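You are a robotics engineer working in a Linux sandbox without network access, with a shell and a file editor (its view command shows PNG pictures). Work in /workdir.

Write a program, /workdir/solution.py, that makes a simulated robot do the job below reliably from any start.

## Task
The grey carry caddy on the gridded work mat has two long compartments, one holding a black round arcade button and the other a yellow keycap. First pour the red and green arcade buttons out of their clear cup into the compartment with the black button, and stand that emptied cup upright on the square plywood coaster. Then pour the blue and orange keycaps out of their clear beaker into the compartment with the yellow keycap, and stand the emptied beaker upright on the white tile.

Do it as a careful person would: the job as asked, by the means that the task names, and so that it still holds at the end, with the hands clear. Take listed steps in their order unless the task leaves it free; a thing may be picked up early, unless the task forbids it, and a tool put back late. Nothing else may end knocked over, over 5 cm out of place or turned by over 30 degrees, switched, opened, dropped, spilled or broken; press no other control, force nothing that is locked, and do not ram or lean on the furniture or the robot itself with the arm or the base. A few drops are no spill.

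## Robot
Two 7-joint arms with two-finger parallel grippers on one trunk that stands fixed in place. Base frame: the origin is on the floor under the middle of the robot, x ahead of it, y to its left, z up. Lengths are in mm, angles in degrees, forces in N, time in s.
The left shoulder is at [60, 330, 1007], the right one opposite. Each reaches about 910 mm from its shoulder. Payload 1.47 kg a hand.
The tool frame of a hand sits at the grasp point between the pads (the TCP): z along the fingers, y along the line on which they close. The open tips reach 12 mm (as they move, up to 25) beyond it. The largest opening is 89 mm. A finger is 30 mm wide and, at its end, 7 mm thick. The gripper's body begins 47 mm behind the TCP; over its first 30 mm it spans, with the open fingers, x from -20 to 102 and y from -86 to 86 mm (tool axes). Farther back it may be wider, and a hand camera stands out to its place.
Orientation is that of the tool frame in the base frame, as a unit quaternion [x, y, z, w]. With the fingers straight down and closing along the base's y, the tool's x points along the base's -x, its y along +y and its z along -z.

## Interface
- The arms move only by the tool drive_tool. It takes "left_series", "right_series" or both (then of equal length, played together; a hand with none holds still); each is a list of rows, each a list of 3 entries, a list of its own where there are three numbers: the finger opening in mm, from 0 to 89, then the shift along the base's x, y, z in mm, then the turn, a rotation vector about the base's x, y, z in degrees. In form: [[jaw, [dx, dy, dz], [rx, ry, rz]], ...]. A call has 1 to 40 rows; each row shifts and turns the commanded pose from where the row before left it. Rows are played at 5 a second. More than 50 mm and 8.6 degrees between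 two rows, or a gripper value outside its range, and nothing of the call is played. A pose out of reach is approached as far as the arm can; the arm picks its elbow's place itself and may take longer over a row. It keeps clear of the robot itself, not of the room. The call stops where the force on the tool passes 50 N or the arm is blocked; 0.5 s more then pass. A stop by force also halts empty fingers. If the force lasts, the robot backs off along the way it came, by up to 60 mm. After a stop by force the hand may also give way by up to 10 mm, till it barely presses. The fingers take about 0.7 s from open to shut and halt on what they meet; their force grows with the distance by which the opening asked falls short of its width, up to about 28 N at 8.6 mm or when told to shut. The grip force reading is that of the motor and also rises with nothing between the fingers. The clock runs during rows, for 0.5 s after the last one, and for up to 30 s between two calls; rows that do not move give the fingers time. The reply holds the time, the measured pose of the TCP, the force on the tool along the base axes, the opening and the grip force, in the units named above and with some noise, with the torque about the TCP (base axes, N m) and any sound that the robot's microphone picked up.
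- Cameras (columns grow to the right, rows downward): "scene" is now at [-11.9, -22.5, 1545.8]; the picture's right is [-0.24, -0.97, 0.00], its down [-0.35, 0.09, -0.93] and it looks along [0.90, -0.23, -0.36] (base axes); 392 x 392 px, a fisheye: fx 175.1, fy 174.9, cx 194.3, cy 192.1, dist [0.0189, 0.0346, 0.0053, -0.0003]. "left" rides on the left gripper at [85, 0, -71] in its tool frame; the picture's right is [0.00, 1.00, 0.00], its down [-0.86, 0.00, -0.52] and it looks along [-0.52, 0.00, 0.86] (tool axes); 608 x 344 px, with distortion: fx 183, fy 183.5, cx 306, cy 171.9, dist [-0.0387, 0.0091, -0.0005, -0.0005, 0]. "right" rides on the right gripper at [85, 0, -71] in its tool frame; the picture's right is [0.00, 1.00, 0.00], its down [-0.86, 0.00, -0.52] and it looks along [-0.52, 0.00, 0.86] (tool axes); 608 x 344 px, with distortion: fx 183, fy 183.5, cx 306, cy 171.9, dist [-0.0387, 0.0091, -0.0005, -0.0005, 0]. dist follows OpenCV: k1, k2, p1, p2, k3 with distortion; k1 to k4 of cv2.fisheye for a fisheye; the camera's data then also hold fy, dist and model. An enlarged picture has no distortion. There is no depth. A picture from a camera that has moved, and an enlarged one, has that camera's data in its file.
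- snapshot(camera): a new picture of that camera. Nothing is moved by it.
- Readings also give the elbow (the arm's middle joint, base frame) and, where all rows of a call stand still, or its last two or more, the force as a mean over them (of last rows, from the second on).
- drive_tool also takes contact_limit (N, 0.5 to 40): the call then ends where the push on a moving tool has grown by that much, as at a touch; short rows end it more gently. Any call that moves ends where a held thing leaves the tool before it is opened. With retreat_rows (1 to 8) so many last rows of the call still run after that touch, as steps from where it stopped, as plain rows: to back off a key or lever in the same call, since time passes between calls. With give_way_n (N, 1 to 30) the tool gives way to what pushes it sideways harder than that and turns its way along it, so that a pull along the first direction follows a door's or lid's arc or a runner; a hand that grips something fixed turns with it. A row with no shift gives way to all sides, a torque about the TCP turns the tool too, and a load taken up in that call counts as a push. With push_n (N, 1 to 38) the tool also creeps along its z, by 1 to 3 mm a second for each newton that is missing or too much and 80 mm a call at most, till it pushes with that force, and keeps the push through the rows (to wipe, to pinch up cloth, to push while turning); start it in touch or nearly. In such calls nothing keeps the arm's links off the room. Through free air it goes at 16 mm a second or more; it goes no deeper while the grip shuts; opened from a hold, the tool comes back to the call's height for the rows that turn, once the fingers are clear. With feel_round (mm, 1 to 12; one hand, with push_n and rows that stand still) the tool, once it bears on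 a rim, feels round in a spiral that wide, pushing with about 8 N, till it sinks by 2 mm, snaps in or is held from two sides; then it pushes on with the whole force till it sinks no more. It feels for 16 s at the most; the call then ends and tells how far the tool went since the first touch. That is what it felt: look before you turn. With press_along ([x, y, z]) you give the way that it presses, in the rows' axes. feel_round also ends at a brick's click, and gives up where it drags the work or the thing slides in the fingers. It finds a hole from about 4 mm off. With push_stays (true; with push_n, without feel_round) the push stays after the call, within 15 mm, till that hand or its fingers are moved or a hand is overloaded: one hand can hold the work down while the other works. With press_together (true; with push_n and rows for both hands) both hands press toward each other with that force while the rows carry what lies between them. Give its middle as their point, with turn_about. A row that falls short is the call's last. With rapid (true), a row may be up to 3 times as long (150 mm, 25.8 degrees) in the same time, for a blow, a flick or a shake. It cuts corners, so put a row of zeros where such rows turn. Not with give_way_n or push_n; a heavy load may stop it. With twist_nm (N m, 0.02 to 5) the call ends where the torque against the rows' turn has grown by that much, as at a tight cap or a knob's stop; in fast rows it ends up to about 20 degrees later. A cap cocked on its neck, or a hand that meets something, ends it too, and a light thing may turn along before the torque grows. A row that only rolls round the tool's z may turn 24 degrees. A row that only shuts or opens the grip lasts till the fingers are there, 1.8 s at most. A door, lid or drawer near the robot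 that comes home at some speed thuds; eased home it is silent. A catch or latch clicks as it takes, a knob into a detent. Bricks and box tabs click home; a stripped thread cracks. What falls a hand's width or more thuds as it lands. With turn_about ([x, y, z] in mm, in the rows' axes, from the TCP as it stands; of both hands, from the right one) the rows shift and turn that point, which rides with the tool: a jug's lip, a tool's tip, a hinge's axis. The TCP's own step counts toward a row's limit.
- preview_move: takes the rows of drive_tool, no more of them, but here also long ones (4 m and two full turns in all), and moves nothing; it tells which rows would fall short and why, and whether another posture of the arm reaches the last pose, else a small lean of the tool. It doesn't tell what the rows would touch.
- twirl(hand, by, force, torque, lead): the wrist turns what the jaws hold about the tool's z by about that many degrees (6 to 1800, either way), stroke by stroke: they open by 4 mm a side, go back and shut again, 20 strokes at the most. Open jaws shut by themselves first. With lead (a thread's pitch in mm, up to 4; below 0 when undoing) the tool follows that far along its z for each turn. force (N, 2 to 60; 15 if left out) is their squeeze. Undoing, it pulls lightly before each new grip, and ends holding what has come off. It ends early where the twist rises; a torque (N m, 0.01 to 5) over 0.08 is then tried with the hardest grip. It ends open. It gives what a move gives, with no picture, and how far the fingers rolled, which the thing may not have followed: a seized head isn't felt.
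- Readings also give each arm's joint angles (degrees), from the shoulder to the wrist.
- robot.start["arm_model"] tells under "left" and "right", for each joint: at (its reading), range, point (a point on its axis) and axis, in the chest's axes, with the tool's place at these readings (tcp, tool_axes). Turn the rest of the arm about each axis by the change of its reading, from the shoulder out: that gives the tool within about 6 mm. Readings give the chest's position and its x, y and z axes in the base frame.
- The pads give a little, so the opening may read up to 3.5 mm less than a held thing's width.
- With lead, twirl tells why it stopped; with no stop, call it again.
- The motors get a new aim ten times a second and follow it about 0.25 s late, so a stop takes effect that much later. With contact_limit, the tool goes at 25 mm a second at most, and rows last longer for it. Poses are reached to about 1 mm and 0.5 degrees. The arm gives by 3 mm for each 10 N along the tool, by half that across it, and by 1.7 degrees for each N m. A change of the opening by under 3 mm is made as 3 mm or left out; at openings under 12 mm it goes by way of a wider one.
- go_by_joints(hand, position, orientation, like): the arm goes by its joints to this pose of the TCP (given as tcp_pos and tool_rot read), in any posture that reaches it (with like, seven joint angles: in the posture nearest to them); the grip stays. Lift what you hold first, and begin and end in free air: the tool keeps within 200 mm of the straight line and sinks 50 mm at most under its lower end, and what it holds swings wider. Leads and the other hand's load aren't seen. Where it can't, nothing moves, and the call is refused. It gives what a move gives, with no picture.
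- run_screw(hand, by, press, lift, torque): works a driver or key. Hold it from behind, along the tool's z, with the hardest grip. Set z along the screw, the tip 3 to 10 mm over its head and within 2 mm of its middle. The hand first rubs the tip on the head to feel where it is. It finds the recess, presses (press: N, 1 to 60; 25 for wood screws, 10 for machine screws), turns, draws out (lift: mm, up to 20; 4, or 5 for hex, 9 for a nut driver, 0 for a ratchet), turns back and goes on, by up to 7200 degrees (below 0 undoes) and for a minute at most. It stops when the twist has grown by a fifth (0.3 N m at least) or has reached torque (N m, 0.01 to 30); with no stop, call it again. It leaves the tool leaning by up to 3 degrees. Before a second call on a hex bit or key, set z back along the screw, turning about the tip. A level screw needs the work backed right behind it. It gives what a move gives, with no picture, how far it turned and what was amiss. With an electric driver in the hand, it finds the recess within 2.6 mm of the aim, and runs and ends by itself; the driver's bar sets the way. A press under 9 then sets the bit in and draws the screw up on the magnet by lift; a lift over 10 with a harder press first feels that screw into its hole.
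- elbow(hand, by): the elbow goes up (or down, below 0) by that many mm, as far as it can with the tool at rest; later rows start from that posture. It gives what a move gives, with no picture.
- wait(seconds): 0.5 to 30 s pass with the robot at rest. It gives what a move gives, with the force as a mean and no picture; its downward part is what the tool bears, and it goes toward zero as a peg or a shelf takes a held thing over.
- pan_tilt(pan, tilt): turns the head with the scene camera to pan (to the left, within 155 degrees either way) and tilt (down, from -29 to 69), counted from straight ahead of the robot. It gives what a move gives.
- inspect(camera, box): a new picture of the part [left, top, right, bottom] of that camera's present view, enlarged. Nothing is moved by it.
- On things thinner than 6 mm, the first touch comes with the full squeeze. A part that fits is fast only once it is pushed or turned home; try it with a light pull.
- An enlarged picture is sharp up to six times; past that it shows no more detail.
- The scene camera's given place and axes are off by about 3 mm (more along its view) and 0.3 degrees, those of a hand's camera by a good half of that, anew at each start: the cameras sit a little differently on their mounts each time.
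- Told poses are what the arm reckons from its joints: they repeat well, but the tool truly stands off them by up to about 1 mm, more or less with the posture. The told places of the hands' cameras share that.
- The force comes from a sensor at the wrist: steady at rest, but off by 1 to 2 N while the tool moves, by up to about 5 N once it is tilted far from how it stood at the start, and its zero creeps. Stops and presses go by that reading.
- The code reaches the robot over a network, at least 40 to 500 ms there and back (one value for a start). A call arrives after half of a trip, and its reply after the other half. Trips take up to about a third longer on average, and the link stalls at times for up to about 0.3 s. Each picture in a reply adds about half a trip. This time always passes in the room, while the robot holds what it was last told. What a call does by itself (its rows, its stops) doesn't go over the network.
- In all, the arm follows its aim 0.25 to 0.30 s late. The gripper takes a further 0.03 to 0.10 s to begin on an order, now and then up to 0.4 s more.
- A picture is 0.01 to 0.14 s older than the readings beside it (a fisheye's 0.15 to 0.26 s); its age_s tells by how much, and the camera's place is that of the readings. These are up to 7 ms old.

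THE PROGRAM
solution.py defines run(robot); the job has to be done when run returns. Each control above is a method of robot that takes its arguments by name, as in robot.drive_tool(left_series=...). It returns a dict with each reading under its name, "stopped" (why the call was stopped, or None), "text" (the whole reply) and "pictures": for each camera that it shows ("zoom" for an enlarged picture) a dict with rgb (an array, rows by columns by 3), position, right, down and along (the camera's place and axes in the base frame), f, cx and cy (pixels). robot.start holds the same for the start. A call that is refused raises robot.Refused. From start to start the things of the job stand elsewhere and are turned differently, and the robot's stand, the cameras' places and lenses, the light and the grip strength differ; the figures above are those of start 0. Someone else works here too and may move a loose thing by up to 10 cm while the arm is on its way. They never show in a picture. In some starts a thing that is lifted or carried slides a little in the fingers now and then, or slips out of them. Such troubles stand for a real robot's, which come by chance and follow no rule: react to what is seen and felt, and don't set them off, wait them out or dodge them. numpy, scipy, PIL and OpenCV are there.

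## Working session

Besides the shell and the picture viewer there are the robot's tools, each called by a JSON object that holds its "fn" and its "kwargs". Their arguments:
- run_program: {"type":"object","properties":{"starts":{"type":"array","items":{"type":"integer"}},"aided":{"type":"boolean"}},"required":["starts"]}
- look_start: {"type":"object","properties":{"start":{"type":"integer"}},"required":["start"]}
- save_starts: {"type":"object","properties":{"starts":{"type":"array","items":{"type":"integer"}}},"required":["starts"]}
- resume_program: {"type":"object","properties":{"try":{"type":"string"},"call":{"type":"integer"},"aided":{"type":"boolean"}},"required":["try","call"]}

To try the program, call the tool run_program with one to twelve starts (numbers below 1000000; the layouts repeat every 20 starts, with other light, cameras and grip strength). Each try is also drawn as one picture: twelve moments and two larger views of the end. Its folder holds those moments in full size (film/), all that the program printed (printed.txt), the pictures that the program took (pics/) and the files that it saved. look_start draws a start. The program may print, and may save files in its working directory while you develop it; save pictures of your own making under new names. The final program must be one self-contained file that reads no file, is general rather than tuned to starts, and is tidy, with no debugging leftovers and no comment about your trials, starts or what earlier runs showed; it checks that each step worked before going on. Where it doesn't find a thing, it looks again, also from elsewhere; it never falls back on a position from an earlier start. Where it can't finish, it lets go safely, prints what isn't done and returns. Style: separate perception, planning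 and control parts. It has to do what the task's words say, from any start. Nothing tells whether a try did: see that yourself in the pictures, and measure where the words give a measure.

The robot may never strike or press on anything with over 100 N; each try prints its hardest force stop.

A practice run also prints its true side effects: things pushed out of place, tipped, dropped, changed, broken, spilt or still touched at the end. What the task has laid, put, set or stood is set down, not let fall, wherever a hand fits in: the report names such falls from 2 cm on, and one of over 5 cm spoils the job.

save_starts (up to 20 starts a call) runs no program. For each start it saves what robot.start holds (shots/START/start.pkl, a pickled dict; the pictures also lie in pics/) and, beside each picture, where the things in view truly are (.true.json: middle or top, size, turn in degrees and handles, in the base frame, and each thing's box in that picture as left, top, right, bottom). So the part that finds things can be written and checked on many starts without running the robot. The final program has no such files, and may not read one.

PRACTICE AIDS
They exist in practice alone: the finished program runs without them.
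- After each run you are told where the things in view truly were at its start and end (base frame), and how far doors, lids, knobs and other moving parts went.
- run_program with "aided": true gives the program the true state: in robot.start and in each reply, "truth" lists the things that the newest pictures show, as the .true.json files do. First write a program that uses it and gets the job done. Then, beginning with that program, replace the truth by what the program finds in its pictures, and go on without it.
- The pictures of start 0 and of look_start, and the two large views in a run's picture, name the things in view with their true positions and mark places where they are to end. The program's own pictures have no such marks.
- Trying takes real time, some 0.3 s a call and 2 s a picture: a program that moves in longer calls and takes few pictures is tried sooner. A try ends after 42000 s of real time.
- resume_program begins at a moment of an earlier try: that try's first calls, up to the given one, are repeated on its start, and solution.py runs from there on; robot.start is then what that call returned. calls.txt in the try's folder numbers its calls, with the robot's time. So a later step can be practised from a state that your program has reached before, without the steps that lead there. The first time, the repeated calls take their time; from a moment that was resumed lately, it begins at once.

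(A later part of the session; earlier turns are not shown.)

```bash
cd /workdir && sed -n 480,900p solution.py
```

```text
    for sigma, reaches, steps in ((1.5, (27.0, 2.0, 27.0, 20.0), (3.0, 2.0, 3.0, 2.5)),
                                  (0.8, (3.0, 1.0, 3.0, 3.0), (1.0, 1.0, 1.0, 1.0))):
        changes = change + lattice(*map(span, reaches, steps))
        turns = turn_matrix(changes[:, 3:] * (0.0, 1.0, 0.0))
        feet, axes = grip + changes[:, :3] + turns @ (usual.p - grip), turns @ usual.R[:, 2]
        scores = outline_scores(view, edge_field(view, sigma), vessel, hand.p + feet @ hand.R.T, axes @ hand.R.T)
        slide, swivel = np.linalg.norm(feet - hold.p, axis=1), np.linalg.norm(axes - hold.R[:, 2], axis=1)
        best = np.argmax(scores - 0.002 * slide - 0.2 * swivel)
        change = changes[best]
    return Pose(feet[best], turns[best] @ usual.R)


def holds_pieces(view, vessel, load):
    """Whether a piece lies on the bottom of the upright vessel in the hand."""
    wall = vessel_rings(vessel, 24, (0.0, (vessel.piece_height + 8.0) / vessel.height)) * (0.85, 0.85, 1.0)
    bottom = view.covered(load.p + wall @ load.R.T)
    shares = [np.average(colour_share(view, COLOURS[colour]), weights=bottom) for colour in vessel.contents]
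    return max(shares) > 0.012


# ---- what lies in the caddy


def on_floor(view, image, caddy, side):
    """An image of the view, redrawn on a compartment's floor with a pixel for each mm, where that is in sight."""
    own = lattice(span(162.0, 1.0), side * (58.0 + span(52.0, 1.0)), [Caddy.FLOOR + 8.0]).reshape(325, 105, 3)
    eye = caddy.to_own(view.eye)
    at_rim = own + (eye - own) * (Caddy.RIM - own[..., 2:]) / (eye[2] - own[..., 2:])
    in_sight = (Caddy.beyond_rim(at_rim) < -Caddy.BEAD) & (side * at_rim[..., 1] > Caddy.DIVIDER_HALF_WIDTH)
    return sampled(image, view.project(caddy.to_base(own))), in_sight


def piece_evidence(view, caddy, side, colour):
    """From 0 to 1: how clearly a piece of the colour lies in a compartment."""
    if colour == "black":
        shade, in_sight = on_floor(view, view.shade, caddy, side)
        around = cv2.morphologyEx(blurred(shade, 2.0), cv2.MORPH_CLOSE, np.ones((41, 41), np.uint8))
        share = ramp(around - shade, 0.3, 0.3)
    else:
        against_grey = COLOURS[colour]._replace(saturation=0.18)
        share, in_sight = on_floor(view, colour_share(view, against_grey), caddy, side)
    return float(blurred(share * in_sight, 5.0).max())


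def find_black_side(views, caddy):
    """The side (1 or -1) with the black button, the yellow keycap being on the other; None if unclear."""
    def evidence(side, colour):
        return max(piece_evidence(view, caddy, side, colour) for view in views)

    lead = sum(side * (evidence(side, "black") - evidence(side, "yellow")) for side in (1, -1))
    return int(np.sign(lead)) if abs(lead) > 0.6 else None


# ======================================================================================
# Planning
# ======================================================================================

OPEN = 89.0
GRIP_SLANT = 45.0       # how far the fingers point below level when they hold an upright vessel
GRIP_DEPTH = 25.0       # how far below its rim they hold it
GRIP_REACH = 6.0        # how far beyond the TCP its axis passes
STAND_OFF = 105.0       # length of the straight way in to a grasp
LAST_GAP = 26.0         # height from which a vessel is lowered till it touches
CAMERA_PLACE = np.array([85.0, 0.0, -71.0])
SIGHT_ANGLE = 17.0      # from the fingers' direction to the middle of the camera's free view
HAND_OFFSETS = (30, 40, 20, 50, 60, 10, 75, 0, -15, 90, -30)
TILTS = (0, 30, 60, 80, 95, 110, 125, 140)
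LEAST_GAP = 6.0
RIGHTING_HOLDS = ((45.0, 0.0), (45.0, 180.0), (30.0, 180.0), (15.0, 180.0), (0.0, 180.0))   # slant and roll
RIGHTING_HEIGHT = 70.0


class Arm:
    """Kinematics of one arm, for many postures at once. Joint angles are in radians."""

    def __init__(self, start, side):
        model = start["arm_model"][side]
        chest, origin = np.array(start["chest axes"]).T, np.array(start["chest position"])
        self.inward = 1.0 if side == "right" else -1.0
        self.rest = np.radians(model["at"])
        self.low, self.high = np.radians(model["range"]).T
        self.points = np.array(model["point"]) @ chest.T + origin
        self.axes = unit(np.array(model["axis"]) @ chest.T)
        self.tcp = chest @ model["tcp"] + origin
        self.tool = Rotation.from_matrix(chest @ np.array(model["tool_axes"]).T).as_matrix()

    def azimuth(self, point, offset=0.0):
        """The direction from the shoulder to a point, turned by `offset` toward the robot's middle."""
        way = np.asarray(point)[:2] - self.points[0, :2]
        return np.degrees(np.arctan2(way[1], way[0])) + self.inward * offset

    def forward(self, joints):
        turn, shift = np.tile(np.eye(3), (len(joints), 1, 1)), np.zeros((len(joints), 3))
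        points, axes = [], []
        for point, axis, angle in zip(self.points, self.axes, (joints - self.rest).T):
            points.append(turn @ point + shift)
            axes.append(turn @ axis)
            turn = turn @ Rotation.from_rotvec(angle[:, None] * axis).as_matrix()
            shift = points[-1] - turn @ point
        return turn @ self.tcp + shift, turn @ self.tool, np.stack(points, 1), np.stack(axes, 1)

    def toward(self, joints, places, turns, rounds=2):
        """Least joint motion toward the poses, as the robot's own controller makes it."""
        for _ in range(rounds):
            tcp, tool, points, axes = self.forward(joints)
            twist = Rotation.from_matrix(turns @ tool.transpose(0, 2, 1)).as_rotvec()
            error = np.hstack([(places - tcp) / 300.0, twist])
            columns = np.concatenate([np.cross(axes, tcp[:, None] - points) / 300.0, axes], axis=2)
            normal = columns.transpose(0, 2, 1) @ columns + 1e-4 * np.eye(6)
            step = (columns @ np.linalg.solve(normal, error[..., None]))[..., 0]
            joints = joints + step * (0.4 / np.maximum(np.abs(step).max(axis=1, keepdims=True), 0.4))
        return joints, np.linalg.norm(error[:, :3], axis=1) * 300.0, points

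    def easy_posture(self, pose):
        """Joint angles in degrees for a pose, with the elbow up and the wrist free to roll for pouring."""
        seed = np.radians([[-10.0, 0.0, 5.0, 100.0, 20.0, 70.0, 130.0]])
        return np.degrees(self.toward(seed, pose.p[None], pose.R[None], rounds=30)[0][0])


def hand_balls(opening):
    """Balls (x, y, z, radius) that cover the hand, in the tool frame."""
    half = opening / 2
    balls = [(89, 0, -82, 22), (55, 0, -105, 18)] + [(0, 0, z, 45) for z in (-180, -220, -260)]
    for side in (-1, 1):
        balls += [(x, side * (half + 5), z, 8) for x in (-8, 8) for z in (12, -5, -22)]
        balls += [(0, side * (half + 12), -40, 20), (0, side * (half + 24), -68, 20)]
        balls += [(0, side * 18, z, 38) for z in (-80, -110, -140)]
    return np.array(balls, float)


def usual_hold(vessel, slant=GRIP_SLANT, roll=0.0):
    """The pose of a gripped vessel's foot in the tool frame; a roll of 180 puts the camera on the high side."""
    upright = (slanted_hand(0.0, slant) @ turn_matrix(roll * UP)).T
    return Pose(GRIP_REACH * UP - (vessel.height - GRIP_DEPTH) * upright[:, 2], upright)


def load_balls(vessel, hold):
    """Balls that cover the hand and the vessel in it."""
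    wall = hold.p + vessel_rings(vessel) @ hold.R.T
    return np.vstack([hand_balls(vessel.width), np.column_stack([wall, np.ones(len(wall))])])


def slanted_hand(azimuth, slant):
    """Fingers along the azimuth and slanting down, closing level, with the camera on the low side."""
    ahead, slant = heading(azimuth), np.radians(slant)
    z = np.cos(slant) * ahead - np.sin(slant) * UP
    x = -np.sin(slant) * ahead - np.cos(slant) * UP
    return np.column_stack([x, np.cross(z, x), z])


def azimuth_of(pose):
    return np.degrees(np.arctan2(pose.R[1, 2], pose.R[0, 2]))


def viewing_pose(eye, target, azimuth):
    """The hand's pose that puts its camera at `eye` with `target` clear of the fingers."""
    sight = unit(target - eye)
    ahead = unit(heading(azimuth) - (heading(azimuth) @ sight) * sight)
    cos, sin = np.cos(np.radians(SIGHT_ANGLE)), np.sin(np.radians(SIGHT_ANGLE))
    x, z = -cos * ahead - sin * sight, cos * sight - sin * ahead
    turn = np.column_stack([x, np.cross(z, x), z])
    return Pose(eye - turn @ CAMERA_PLACE, turn)


def lookout_pose(arm, ahead=0.0, inward=0.0):
    """Where a hand waits (high, out to its own side, with a view of the bench), or a place near that."""
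    place = arm.points[0] + (440.0 + ahead, (inward - 50.0) * arm.inward, 195.0)
    return Pose(place, slanted_hand(25.0 * arm.inward, 80.0))


def pose_holding(hold, foot, azimuth, frame=np.eye(3)):
    """The hand's pose that has the vessel's foot at `foot` and its axis along the frame's z, upright by default."""
    turn = frame @ turn_matrix(azimuth * UP) @ hold.R.T
    return Pose(foot - turn @ hold.p, turn)


def hold_of(foot, hand):
    """The hold that a hand's pose gives on a vessel, whose x is taken to lie along the fingers."""
    axis = foot.R[:, 2] @ hand.R
    beside = unit(np.cross(axis, UP))
    return Pose((foot.p - hand.p) @ hand.R, np.column_stack([np.cross(beside, axis), beside, axis]))


def backed_off(pose, distance):
    return shifted(pose, -distance * pose.R[:, 2])


class Scene:
    """What is known of the bench: the obstacles, and the places of the things of the job."""

    def __init__(self):
        self.table = None
        self.caddy = None
        self.vessels = {}
        self.pads = {}
        self.compartments = {}

    def clearance(self, balls, ignore=None):
        """The least gap from balls (last but one axis) to the caddy and the vessels; for big ones, to the bench too."""
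        centres, radii = balls[..., :3], balls[..., 3]
        gap = np.minimum(self.caddy.distance(centres), np.where(radii > 10.0, centres[..., 2] - self.table, np.inf))
        for vessel, foot in self.vessels.items():
            if vessel != ignore:
                beside = np.linalg.norm(centres[..., :2] - foot[:2], axis=-1) - vessel.rim
                above = centres[..., 2] - foot[2] - vessel.height
                gap = np.minimum(gap, np.hypot(np.maximum(beside, 0.0), np.maximum(above, 0.0)))
        return (gap - radii).min(axis=-1)


def placed_balls(balls, places, turns):
    centres = places[..., None, :] + np.einsum("...ij,kj->...ki", turns, balls[:, :3])
    return np.concatenate([centres, np.broadcast_to(balls[:, 3:], centres.shape[:-1] + (1,))], axis=-1)


def fine_steps(paths, step=20.0, turn_step=6.0):
    """Paths with equally many poses, cut into small steps: arrays of places and of turns."""
    places = np.array([[pose.p for pose in path] for path in paths])
    turns = np.array([[pose.R for pose in path] for path in paths])
    fine_places, fine_turns = [], []
    for k in range(places.shape[1] - 1):
        shift = places[:, k + 1] - places[:, k]
        twist = Rotation.from_matrix(turns[:, k + 1] @ turns[:, k].transpose(0, 2, 1)).as_rotvec(degrees=True)
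        size = max(np.linalg.norm(shift, axis=1).max() / step, np.linalg.norm(twist, axis=1).max() / turn_step)
        for share in np.linspace(0.0, 1.0, int(size) + 2)[1:]:
            fine_places.append(places[:, k] + share * shift)
            fine_turns.append(turn_matrix(share * twist) @ turns[:, k])
    return np.stack(fine_places, 1), np.stack(fine_turns, 1)


class Planner:
    """Rehearses paths for one hand from its present pose, and ranks them."""

    def __init__(self, arm, scene, pose, joints, balls):
        self.arm, self.scene, self.pose, self.balls = arm, scene, pose, balls
        self.joints = np.radians(joints)

    def rank(self, paths, costs=0.0, ignore=None):
        """The paths that keep clear of things, the easiest for the arm first."""
        places, turns = fine_steps([[self.pose] + path for path in paths])
        gaps = self.scene.clearance(placed_balls(self.balls, places, turns), ignore)
        gap_now = self.scene.clearance(placed_balls(self.balls, *self.pose), ignore)
        joints, track, miss = np.tile(self.joints, (len(paths), 1)), [], 0.0
        for k in range(places.shape[1]):
            joints, error, points = self.arm.toward(joints, places[:, k], turns[:, k])
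            forearm = points[:, 4, None] + np.linspace(0.0, 0.6, 4)[:, None] * (points[:, 3] - points[:, 4])[:, None]
            forearm = np.concatenate([forearm, np.full(forearm.shape[:2] + (1,), 55.0)], axis=-1)
            gaps[:, k] = np.minimum(gaps[:, k], self.scene.clearance(forearm))
            track.append(joints)
            miss = np.maximum(miss, error)
        track = np.stack(track, 1)
        room = np.degrees(np.minimum(track - self.arm.low, self.arm.high - track)).min(axis=1)
        moves = np.degrees(np.abs(np.diff(track, axis=1)))
        gap = gaps.min(axis=1)
        costs = (costs + 0.004 * moves.sum(axis=(1, 2)) + 0.05 * moves.max(axis=(1, 2), initial=0.0)
                 + 0.04 * (np.maximum(20.0 - room, 0.0) ** 2).sum(axis=1) + np.maximum(miss - 6.0, 0.0)
                 + 0.02 * np.maximum(24.0 - gap, 0.0) ** 2)
        return [paths[k] for k in np.argsort(costs) if gap[k] >= min(LEAST_GAP, gap_now - 1.0)]

    def routes(self, goals, costs, tails=None, ignore=None, descents=(1.0,)):
        """Ranked paths to any of the goals, each followed by its tail.

        They go straight, or over the top and down at one of the given shares of the way, rather early than late.
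        """
        paths, totals = [], []
        for goal, cost, tail in zip(goals, costs, tails or itertools.repeat([])):
            paths.append([between(self.pose, goal, share) for share in (0.25, 0.5, 0.75)] + [goal] + tail)
            totals.append(cost + 3.0 * np.mean(descents))
            for rise, share in itertools.product((150.0, 230.0, 310.0), descents):
                z, edge = max(self.scene.table + rise, self.pose.p[2], goal.p[2]), between(self.pose, goal, share)
                paths.append([at_height(self.pose, z), at_height(edge, z), at_height(edge, goal.p[2]), goal] + tail)
                totals.append(cost + 3.0 * share + 0.3 + rise / 400.0)
        return self.rank(paths, np.array(totals), ignore)

    def to_view(self, eyes, target, offsets):
        """Paths to a pose whose camera looks at the target from one of the given places."""
        choices = list(itertools.product(eyes, offsets))
        goals = [viewing_pose(eye, target, self.arm.azimuth(target, offset)) for eye, offset in choices]
        return self.routes(goals, 0.05 * np.arange(len(goals)))

    def to_close_view(self, target, elevation, offset):
        """Paths to a pose that looks down at a point from close by, from about the given direction."""
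        steep = np.radians(elevation)
        aheads = [heading(self.arm.azimuth(target, offset + more)) for more in (0.0, -15.0, 15.0)]
        eyes = [target + 270.0 * (np.sin(steep) * UP - np.cos(steep) * ahead) for ahead in aheads]
        return self.to_view(eyes, target, offset + np.array([0.0, -15.0, 15.0, -30.0, 30.0]))

    def to_compartment_view(self, side, along):
        """Paths to a pose that sees a compartment's floor from over the given place along it."""
        caddy = self.scene.caddy
        eyes = [caddy.to_base((along, side * 70.0, height)) for height in (400.0, 360.0)]
        return self.to_view(eyes, caddy.to_base((-20.0, side * 62.0, Caddy.FLOOR)), (180, 165, 195, 150, 210))

    def to_grasp(self, vessel):
        """Paths that end with the stand-off pose and the grasp."""
        foot, hold = self.scene.vessels[vessel], usual_hold(vessel)
        grasps = [pose_holding(hold, foot, self.arm.azimuth(foot, offset)) for offset in HAND_OFFSETS]
        return self.routes([backed_off(grasp, STAND_OFF) for grasp in grasps], 0.15 * np.arange(len(grasps)),
                           [[grasp] for grasp in grasps], ignore=vessel)

    def to_lying_grasp(self, vessel, lying, spot):
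        """Paths that end with the stand-off pose, the grasp, a lifted pose and one with the vessel upright."""
        goals, costs, tails = [], [], []
        for (slant, roll), spin, offset in itertools.product(RIGHTING_HOLDS, span(18.0, 9.0), (30.0, -10.0, 70.0)):
            hold = usual_hold(vessel, slant, roll)
            grasp = pose_holding(hold, lying.p, spin, lying.R)
            upright = pose_holding(hold, spot + RIGHTING_HEIGHT * UP, self.arm.azimuth(spot, offset))
            goals.append(backed_off(grasp, STAND_OFF))
            costs.append(0.1 * abs(spin) + 0.03 * (GRIP_SLANT - slant))
            tails.append([grasp, shifted(grasp, 60.0 * UP), upright])
        return self.routes(goals, costs, tails, ignore=vessel)

    def to_upright(self, hold, spot):
        """Paths that turn the vessel upright, high over the spot."""
        azimuths = [self.arm.azimuth(spot, offset) for offset in HAND_OFFSETS]
        goals = [pose_holding(hold, spot + RIGHTING_HEIGHT * UP, azimuth) for azimuth in azimuths]
        return self.routes(goals, 0.05 * np.arange(len(goals)))

    def to_set_down(self, hold, spot):
        """Paths that keep the vessel low where they can, and end with a pose just over the spot and one on it."""
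        stands = [pose_holding(hold, spot, self.arm.azimuth(spot, offset)) for offset in HAND_OFFSETS]
        released = np.array([min(self.scene.clearance(placed_balls(hand_balls(OPEN), *backed_off(stand, way)))
                                 for way in (0.0, 35.0, 70.0)) for stand in stands])
        costs = 0.15 * np.arange(len(stands)) + 0.02 * np.maximum(24.0 - released, 0.0) ** 2
        return self.routes([shifted(stand, LAST_GAP * UP) for stand in stands], costs, [[stand] for stand in stands],
                           descents=(0.3, 0.45, 0.6, 0.8, 1.0))

    def pour_poses(self, vessel, hold, side, tilts, along, swing, grip_side, last_spin):
        """Poses that tip the vessel over a compartment, its mouth toward the robot, as low as is safe.

        `along` is the lip's place along the compartment, `swing` turns the mouth toward the
        outer wall, and the hand rolls round the vessel's axis so that it stays above it.
        """
        caddy = self.scene.caddy
        mouth = -heading(caddy.yaw - side * swing)
        beside = np.cross(mouth, UP) * grip_side
        lip = caddy.to_base((along, side * (70.0 + 0.25 * swing), Caddy.RIM))
        spins = np.interp(tilts, (0, 60, 95, 125), (135, 90, 40 + last_spin / 2, last_spin))
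        lifts = np.arange(-5.0, 220.0, 5.0)
        poses, heights = [], []
        for tilt, spin in zip(np.radians(tilts), np.radians(spins)):
            axis = np.sin(tilt) * mouth + np.cos(tilt) * UP
            top = np.sin(tilt) * UP - np.cos(tilt) * mouth
            to_hand = np.cos(spin) * top + np.sin(spin) * beside
            turn = np.column_stack([-to_hand, np.cross(axis, -to_hand), axis]) @ hold.R.T
            place = lip + vessel.rim * top - vessel.height * axis - turn @ hold.p
            gaps = self.scene.clearance(placed_balls(self.balls, place + lifts[:, None] * UP, turn))
            foot_low = (vessel.height * axis[2] - (vessel.rim - vessel.foot) * top[2]) - lifts
            too_near = np.flatnonzero((gaps < 16.0) | (foot_low > -25.0 * axis[2]))
            lift = lifts[min(too_near[-1] + 1, len(lifts) - 1)] if len(too_near) else lifts[0]
            poses.append(Pose(place + lift * UP, turn))
            heights.append(lift)
        return poses, heights

    def to_pour(self, vessel, hold, side, last_tilt):
        """Paths that rise, go over the compartment on the given side and end with one pose for each tilt."""
        paths, costs, tilts = [], [], [tilt for tilt in TILTS if tilt <= last_tilt]
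        for choice in itertools.product((-70.0, -35.0, 0.0), (0.0, 10.0, 20.0, 30.0),
                                        {side, -self.arm.inward}, (20.0, 35.0, 50.0)):
            poses, heights = self.pour_poses(vessel, hold, side, tilts, *choice)
            z = max(poses[0].p[2], self.pose.p[2])
            paths.append([at_height(self.pose, z), at_height(poses[0], z)] + poses)
            costs.append(0.05 * np.mean(heights[3:]) + 0.03 * choice[1] + 0.004 * abs(choice[0] + 35.0))
        return self.rank(paths, np.array(costs))


# ======================================================================================
# Control
# ======================================================================================

ATTEMPTS = 5
SQUEEZE = 16.0          # how far under a vessel's width the fingers are told to close
LEAST_DEPTH = 6.0       # a vessel held nearer to its rim than this is put down and gripped anew
TOUCH = 3.0             # the push, in N, that counts as a touch
SEARCH_REACH = 170.0    # how far round a place a fallen vessel is looked for
HEAD_BOX = [96, 96, 296, 296]
CLOSE_LOOKS = ((55.0, 15.0), (68.0, 15.0), (50.0, -35.0), (50.0, 65.0))   # elevation, and turn toward the middle
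LOOK_PLACES = (-120.0, -10.0)   # places along a compartment from which a hand looks into it
Vantage = namedtuple("Vantage", "pan tilt ahead inward")
VANTAGES = (Vantage(0.0, 45.0, 0.0, 0.0), Vantage(20.0, 40.0, 0.0, 180.0),
            Vantage(-20.0, 40.0, 120.0, -60.0), Vantage(0.0, 58.0, -60.0, -150.0))


class Trouble(Exception):
    """A step did not go as it should."""


class Lost(Trouble):
    """A thing was not seen from anywhere."""


class Link:
    """The robot, together with its latest readings."""

    def __init__(self, robot):
        self.robot, self.readings = robot, dict(robot.start)

    def call(self, control, **arguments):
        try:
            reply = getattr(self.robot, control)(**arguments)
        except self.robot.Refused as refusal:
            raise Trouble(f"{control} was refused: {refusal}") from refusal
        self.readings.update(reply)
        return reply

    def view(self, camera):
        return View(self.call("snapshot", camera=camera)["pictures"][camera], camera != "scene")

    def enlarged(self, camera, box):
        return View(self.call("inspect", camera=camera, box=box)["pictures"]["zoom"])


class Hand:
    """One arm with its gripper and camera."""

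    def __init__(self, link, side):
        self.link, self.side, self.arm = link, side, Arm(link.robot.start, side)
        self.jaw, self.vessel, self.hold = OPEN, None, None

    def reading(self, name):
        return self.link.readings[f"{self.side}_{name}"]
```

```bash
cd /workdir && sed -n 900,1369p solution.py
```

```text
    @property
    def pose(self):
        return Pose(np.array(self.reading("tcp_pos")), Rotation.from_quat(self.reading("tool_rot")).as_matrix())

    @property
    def load(self):
        """The pose of the held vessel's foot."""
        return Pose(self.pose.p + self.pose.R @ self.hold.p, self.pose.R @ self.hold.R)

    @property
    def upright(self):
        return self.load.R[2, 2] > 0.9

    @property
    def secure(self):
        """Whether the vessel is held upright in the usual way, and by more than its very rim."""
        axis = self.hold.R[:, 2]
        usual = axis @ usual_hold(self.vessel).R[:, 2] > 0.9
        return self.upright and usual and self.vessel.height + self.hold.p @ axis >= LEAST_DEPTH

    @property
    def parked(self):
        return np.linalg.norm(self.pose.p - lookout_pose(self.arm).p) < 20.0

    def planner(self, scene):
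        balls = load_balls(self.vessel, self.hold) if self.vessel else hand_balls(OPEN)
        return Planner(self.arm, scene, self.pose, self.reading("joint angles"), balls)

    def rows(self, path, step, turn_step):
        rows = []
        for first, second in itertools.pairwise([self.pose] + path):
            shift, twist = second.p - first.p, turn_between(first.R, second.R)
            count = int(max(np.linalg.norm(shift) / step, np.linalg.norm(twist) / turn_step)) + 1
            rows += [[self.jaw, (shift / count).tolist(), (twist / count).tolist()]] * count
        return rows

    def move(self, path, step=30.0, turn_step=6.0, **options):
        """Drive through the poses with the load kept in hand; returns why it stopped early, if it did."""
        rows, stopped = self.rows(path, step, turn_step), None
        while rows and not stopped:
            stopped = self.link.call("drive_tool", **{f"{self.side}_series": rows[:40]}, **options)["stopped"]
            rows = rows[40:]
            if self.vessel and not self.grips(self.vessel):
                name, self.vessel = self.vessel.name, None
                raise Trouble(f"the {name} is no longer between the fingers")
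        return stopped

    def follow(self, path, **options):
        """Drive through the poses, and make sure that the last is reached."""
        stopped = self.move(path, **options)
        if stopped:
            raise Trouble(f"the {self.side} hand was stopped ({stopped})")
        if np.linalg.norm(self.pose.p - path[-1].p) > 12.0:
            raise Trouble(f"the {self.side} hand fell short of its aim")

    def feel_way(self, path):
        """Drive slowly through the poses, where nothing ought to be touched."""
        self.follow(path, step=8.0, contact_limit=TOUCH + 2.0)

    def reachable(self, paths):
        """The first of the ranked paths that the robot itself finds in reach."""
        for path in paths[:8]:
            rows = self.rows(path, 250.0, 60.0)
            if "every row is in reach" in self.link.call("preview_move", **{f"{self.side}_series": rows})["text"]:
                return path
        raise Trouble(f"there is no free way for the {self.side} hand")

    def go_by_joints(self, pose):
        self.link.call("go_by_joints", hand=self.side, position=pose.p.tolist(),
                       orientation=Rotation.from_matrix(pose.R).as_quat().tolist(),
                       like=self.arm.easy_posture(pose).tolist())

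    def centre_wrist(self):
        """Roll the hand to the middle of its last joint's range."""
        roll = -self.arm.inward * self.reading("joint angles")[-1]
        self.follow([Pose(self.pose.p, self.pose.R @ turn_matrix(roll * UP))])

    def set_jaw(self, opening):
        self.jaw = opening
        self.link.call("drive_tool", **{f"{self.side}_series": [[opening, [0.0] * 3, [0.0] * 3]] * 3})

    def grips(self, vessel):
        return -12.0 < self.reading("opening") - vessel.width < 5.0 and self.reading("opening") > self.jaw + 3.0

    def grip(self, vessel, hold):
        self.set_jaw(vessel.width - SQUEEZE)
        if not self.grips(vessel):
            raise Trouble(f"the fingers did not close on the {vessel.name}")
        self.vessel, self.hold = vessel, hold

    def let_go(self):
        """Open the fingers and draw them back the way they point."""
        self.vessel = None
        self.set_jaw(OPEN)
        if self.reading("opening") < OPEN - 4.0:
            self.set_jaw(OPEN)
        self.move([backed_off(self.pose, STAND_OFF)], step=15.0)

    def view(self):
        return self.link.view(self.side)

    def view_of(self, points):
        """An enlarged picture that holds the points."""
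        return self.link.enlarged(self.side, self.view().box(points))

    def view_with_load(self):
        """A picture, from which the vessel's seat in the fingers is measured anew."""
        view = self.view()
        self.hold = find_hold(view, self.vessel, self.pose, self.hold)
        return view

    def check_hold(self):
        self.view_with_load()
        if not self.secure:
            raise Trouble(f"the {self.vessel.name} has slid too far in the fingers")


class Job:
    """The steps of the job, each with its check."""

    def __init__(self, robot):
        self.link, self.scene = Link(robot), Scene()
        self.hands = [Hand(self.link, side) for side in ("left", "right")]
        self.poured, self.stood, self.origins = set(), set(), {}

    # ---- looking round

    def overview(self, vantage):
        """Pictures of the bench from the head and from each parked hand."""
        self.link.call("pan_tilt", pan=vantage.pan, tilt=vantage.tilt)
        views = [self.link.enlarged("scene", HEAD_BOX)]
        for hand in (hand for hand in self.hands if hand.parked):
            if vantage.ahead or vantage.inward:
                hand.move([lookout_pose(hand.arm, vantage.ahead, vantage.inward)])
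            views.append(hand.view())
            if not hand.parked:
                hand.move([lookout_pose(hand.arm)])
        return views

    def search(self, name, finder, first=()):
        """What the finder finds, in the first sets of views or else from one vantage after another."""
        for views in itertools.chain(first, map(self.overview, VANTAGES)):
            found = finder(views)
            if found is not None:
                return found
        raise Lost(f"the {name} was not found")

    def locate_caddy(self, first=()):
        table, known = self.scene.table, self.scene.caddy
        self.scene.caddy = self.search("caddy", lambda views: find_caddy(views, table, known), first)

    def locate_pad(self, pad, first=()):
        self.scene.pads[pad] = self.search(pad.name, lambda views: find_pad(views, pad, self.scene.caddy), first)

    def locate_filled(self, vessel, first=()):
        table = self.scene.table
        self.scene.vessels[vessel] = self.search(vessel.name, lambda views: find_filled(views, vessel, table), first)

    def locate_compartments(self, views):
        """Tell the compartments apart, by the head's view or else by looking into each with a hand."""
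        caddy = self.scene.caddy
        black = find_black_side(views, caddy)
        if black is None:
            black = find_black_side([self.look_into(side, LOOK_PLACES[0]) for side in (1, -1)], caddy)
        if black is None:
            raise Trouble("the black button and the yellow keycap were not found in the caddy")
        self.scene.compartments = {"black": black, "yellow": -black}

    def look_into(self, side, along):
        """An enlarged picture of a compartment's floor."""
        caddy = self.scene.caddy
        hand = self.hand_for(caddy.to_base((0.0, side * Caddy.HALF_WIDTH, 0.0)))
        hand.follow(hand.reachable(hand.planner(self.scene).to_compartment_view(side, along)))
        corners = caddy.to_base(lattice((-170.0, 170.0), (0.0, side * 120.0), (0.0, 30.0)))
        view = hand.view_of(corners)
        self.park(hand)
        return view

    def close_views(self, hand, point, reach=None):
        """Close views of what is at a point, from one side after another, each taken when it is asked for.

        With a reach, they are enlarged to show that much of the bench round the point.
        """
        target = point + 35.0 * UP
        for elevation, offset in CLOSE_LOOKS:
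            try:
                path = hand.reachable(hand.planner(self.scene).to_close_view(target, elevation, offset))
            except Trouble:
                continue
            hand.follow(path)
            yield hand.view_of(circle(target, reach)) if reach else hand.view()

    def survey(self):
        """Measure the bench's height and find all things of the job."""
        pairs = []
        for hand in self.hands:
            hand.go_by_joints(lookout_pose(hand.arm, inward=180.0))
            inner = hand.view()
            hand.follow([lookout_pose(hand.arm)])
            pairs.append((inner, hand.view()))
        self.scene.table = find_table(pairs)
        self.link.call("pan_tilt", pan=VANTAGES[0].pan, tilt=VANTAGES[0].tilt)
        views = [self.link.enlarged("scene", HEAD_BOX), *pairs[0], *pairs[1]]
        self.locate_caddy([views])
        for task in TASKS:
            self.locate_filled(task.vessel, [views])
            self.locate_pad(task.pad, [views])
        self.locate_compartments(views[:1])

    def hand_for(self, point):
        return self.hands[0 if point[1] > self.scene.caddy.centre[1] else 1]

    def park(self, hand):
        """Take an empty hand up and away, to its lookout."""
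        if not hand.parked:
            lookout = lookout_pose(hand.arm)
            hand.move([at_height(hand.pose, max(hand.pose.p[2], lookout.p[2] - 60.0))])
            hand.go_by_joints(lookout)

    # ---- picking up

    def sight(self, hand, vessel, aim):
        """Where the hand sees a standing vessel: at first by its pieces, once it has been handled by its outline."""
        if vessel in self.origins:
            foot = find_standing([hand.view()], vessel, aim, 30.0)
        else:
            foot = find_filled([hand.view()], vessel, self.scene.table, aim)
        if foot is None:
            raise Trouble(f"the {vessel.name} is not where it was")
        return foot

    def approach(self, hand, vessel):
        """Bring the open fingers round the vessel, looking on the way; False if it was not where expected."""
        aim = self.scene.vessels[vessel]
        *way_there, grasp = hand.reachable(hand.planner(self.scene).to_grasp(vessel))
        hand.follow(way_there)
        for way, tolerance in ((STAND_OFF, 25.0), (55.0, 9.0), (0.0, 9.0)):
            if way < STAND_OFF:
                hand.feel_way([backed_off(grasp, way)])
            foot = self.scene.vessels[vessel] = self.sight(hand, vessel, aim)
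            if level_gap(foot, aim) > tolerance:
                hand.follow([backed_off(grasp, STAND_OFF)], step=15.0)
                return False
            grasp, aim = shifted(grasp, foot - aim), foot
        return True

    def find_loose(self, hand, task):
        """The pose of a vessel that has left the fingers, standing or lying, from looks at it from all sides."""
        vessel, caddy, pad_place = task.vessel, self.scene.caddy, self.scene.pads[task.pad]
        for place in (self.scene.vessels[vessel], self.origins[vessel], pad_place):
            views = list(self.close_views(hand, place, SEARCH_REACH))
            if not views:
                continue
            foot = find_standing(views, vessel, place, SEARCH_REACH)
            if foot is not None:
                return Pose(foot, np.eye(3))
            lying = find_lying(views, vessel, caddy, pad_place, place, SEARCH_REACH)
            if lying is not None:
                middle = lying.p + vessel.height / 2 * lying.R[:, 2] - vessel.rim * UP
                views += self.close_views(hand, middle, 0.75 * SEARCH_REACH)
                lying = find_lying(views, vessel, caddy, pad_place, middle, 60.0)
            if lying is not None:
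                return lying
        raise Lost(f"the {vessel.name} is not seen on the bench")

    def stand_up(self, hand, vessel, lying):
        """Pick up a vessel that lies on its side, and stand it where it stood at first."""
        hand.centre_wrist()
        paths = hand.planner(self.scene).to_lying_grasp(vessel, lying, self.origins[vessel])
        *way_there, grasp, lifted, _ = hand.reachable(paths)
        hand.follow(way_there)
        hand.feel_way([grasp])
        hand.grip(vessel, hold_of(lying, grasp))
        del self.scene.vessels[vessel]
        hand.follow([lifted], step=10.0)
        self.withdraw(hand)

    def retrieve(self, hand, task):
        """Find a vessel that has left the fingers, and stand it up if it lies on its side."""
        found = self.find_loose(hand, task)
        self.scene.vessels[task.vessel] = found.p
        self.park(hand)
        if found.R[2, 2] < 0.5:
            self.stand_up(hand, task.vessel, found)

    def pick_up(self, hand, task):
        vessel = task.vessel
        if vessel in self.origins:
            self.retrieve(hand, task)
        if not any(self.approach(hand, vessel) for _ in range(ATTEMPTS)):
            raise Trouble(f"the {vessel.name} could not be reached")
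        hand.grip(vessel, usual_hold(vessel))
        self.origins.setdefault(vessel, self.scene.vessels.pop(vessel))
        hand.follow([shifted(hand.pose, 40.0 * UP)], step=10.0)
        hand.check_hold()

    # ---- pouring

    def carry(self, hand, leg):
        """Follow a part of a path; False if the caddy or the vessel's seat turn out to have changed."""
        caddy, hold = self.scene.caddy, hand.hold
        hand.follow(leg)
        hand.check_hold()
        self.locate_caddy()
        return self.scene.caddy is caddy and np.linalg.norm(hand.hold.p - hold.p) < 8.0

    def bring_over(self, hand, task, tilt):
        """Carry the vessel over its compartment; returns the poses that tip it, the present one first."""
        side = self.scene.compartments[task.marker]
        for _ in range(ATTEMPTS):
            path = hand.reachable(hand.planner(self.scene).to_pour(task.vessel, hand.hold, side, tilt))
            if self.carry(hand, path[:1]) and self.carry(hand, path[1:3]):
                return path[2:]
        raise Trouble(f"the {task.vessel.name} could not be brought over its compartment")

    def tip(self, hand, poses, shakes):
        """Tip the vessel through the poses, and back the same way from wherever it got."""
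        try:
            hand.follow(poses[1:], turn_step=4.0)
            if shakes:
                hand.follow([shifted(poses[-1], -12.0 * hand.load.R[:, 2]), poses[-1]] * shakes)
            self.link.call("wait", seconds=1.0)
        finally:
            if hand.vessel:
                upright = hand.load.R[2, 2]
                passed = [pose for pose in poses[1:] if (pose.R @ hand.hold.R)[2, 2] > upright + 0.05]
                hand.follow(passed[::-1] + poses[:1])

    def pour(self, hand, task):
        for tilt, shakes in ((125, 0), (140, 3), (125, 6)):
            self.tip(hand, self.bring_over(hand, task, tilt), shakes)
            if not holds_pieces(hand.view_with_load(), task.vessel, hand.load):
                self.poured.add(task)
                return
        raise Trouble(f"a piece stays in the {task.vessel.name}")

    def missing_pieces(self, task):
        """The colours of the poured pieces that looks into the compartment do not show."""
        side, missing = self.scene.compartments[task.marker], task.vessel.contents
        for along in LOOK_PLACES:
            if missing:
                view = self.look_into(side, along)
                missing = [colour for colour in missing if piece_evidence(view, self.scene.caddy, side, colour) < 0.1]
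        return missing

    # ---- setting down

    def hover_over(self, hand, pad):
        """Bring the vessel just over the pad's middle; False if the pad was not where expected."""
        aim = self.scene.pads[pad]
        path = hand.reachable(hand.planner(self.scene).to_set_down(hand.hold, aim))
        hand.follow(path[:-1])
        spot = find_pad([hand.view_with_load()], pad, self.scene.caddy, aim)
        if spot is None or level_gap(spot, aim) > 15.0:
            hand.follow([backed_off(hand.pose, 70.0)], step=15.0)
            self.locate_pad(pad, [[hand.view_with_load()]])
            return False
        self.scene.pads[pad] = spot
        hand.follow([pose_holding(hand.hold, spot + LAST_GAP * UP, azimuth_of(path[-1]))], step=15.0)
        return True

    def set_down(self, hand, spot, leeway):
        """Lower the vessel till it touches, at most `leeway` earlier than expected, and only then let go."""
        vessel, above = hand.vessel, hand.pose
        touched = hand.move([shifted(above, -(LAST_GAP + 15.0) * UP)], step=2.0, contact_limit=TOUCH)
        if not touched or hand.load.p[2] > spot[2] + leeway:
            hand.follow([above], step=15.0)
            raise Trouble(f"the {vessel.name} did not touch down where it should")
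        self.scene.vessels[vessel] = spot
        hand.let_go()

    def stand(self, hand, task):
        if not any(self.hover_over(hand, task.pad) for _ in range(ATTEMPTS)):
            raise Trouble(f"the {task.pad.name} could not be reached")
        self.set_down(hand, self.scene.pads[task.pad], 12.0)
        self.confirm_standing(hand, task, [hand.view()])

    def confirm_standing(self, hand, task, first=()):
        """Make sure that the vessel is seen upright and wholly on its pad."""
        scene, vessel, pad = self.scene, task.vessel, task.pad
        self.stood.discard(task)
        for view in itertools.chain(first, self.close_views(hand, scene.pads[pad])):
            spot = find_pad([view], pad, scene.caddy, scene.pads[pad])
            if spot is not None:
                scene.pads[pad] = spot
            foot = find_standing([view], vessel, scene.pads[pad], 30.0)
            if foot is not None and level_gap(foot, scene.pads[pad]) < pad.side / 2 - vessel.foot:
                scene.vessels[vessel] = foot
                self.stood.add(task)
                return
        raise Trouble(f"the {vessel.name} is not seen standing on the {pad.name}")

    # ---- the whole job

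    def advance(self, hand, task):
        """Take the steps of a task that are still to be taken."""
        if task in self.stood:
            self.confirm_standing(hand, task)
        else:
            if not hand.vessel:
                self.pick_up(hand, task)
            if task not in self.poured:
                self.pour(hand, task)
            self.stand(hand, task)
        self.park(hand)

    def recover(self, hand, task):
        """After a trouble: get the hand clear, and look again at what may have changed."""
        if hand.vessel and hand.secure:
            hand.move([shifted(hand.pose, 30.0 * UP)], step=15.0)
        else:
            if not hand.vessel and task.vessel not in self.scene.vessels:
                self.scene.vessels[task.vessel] = np.append(hand.load.p[:2], self.scene.table)
            self.withdraw(hand)
        self.locate_caddy()
        if task.vessel not in self.origins:
            self.locate_filled(task.vessel)

    def do(self, task):
        """Do a task or, if it is done already, make sure that its vessel still stands."""
        hand = self.hand_for(self.scene.vessels[task.vessel])
        for attempt in range(1, ATTEMPTS + 1):
            try:
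                if attempt > 1:
                    self.recover(hand, task)
                return self.advance(hand, task)
            except Trouble as trouble:
                if attempt == ATTEMPTS or isinstance(trouble, Lost):
                    raise
                print(f"Trying again, because {trouble}.")

    def withdraw(self, hand):
        """Put back what the hand still holds, and take the hand away."""
        if hand.vessel:
            spot = self.origins[hand.vessel]
            if not hand.upright:
                hand.follow(hand.reachable(hand.planner(self.scene).to_upright(hand.hold, spot)))
            hand.follow(hand.reachable(hand.planner(self.scene).to_set_down(hand.hold, spot))[:-1])
            self.set_down(hand, spot, 2 * LAST_GAP)
        elif not hand.parked:
            hand.let_go()
        self.park(hand)

    def report(self):
        for task in TASKS:
            if task not in self.poured:
                print(f"Not done: pouring the {task.vessel.name} into the compartment with the {task.marker} piece.")
            if task not in self.stood:
                print(f"Not done: standing the {task.vessel.name} on the {task.pad.name}.")


def run(robot):
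    job = Job(robot)
    try:
        job.survey()
        for task in TASKS:
            job.do(task)
            for colour in job.missing_pieces(task):
                print(f"Not done: the {colour} piece is not seen in the compartment with the {task.marker} one.")
        for task in TASKS[:-1]:
            job.do(task)
    except Trouble as trouble:
        print(f"Giving up, because {trouble}.")
        for hand in job.hands:
            try:
                job.withdraw(hand)
            except Trouble as further:
                print(f"The {hand.side} hand stays where it is, because {further}.")
    job.report()
```

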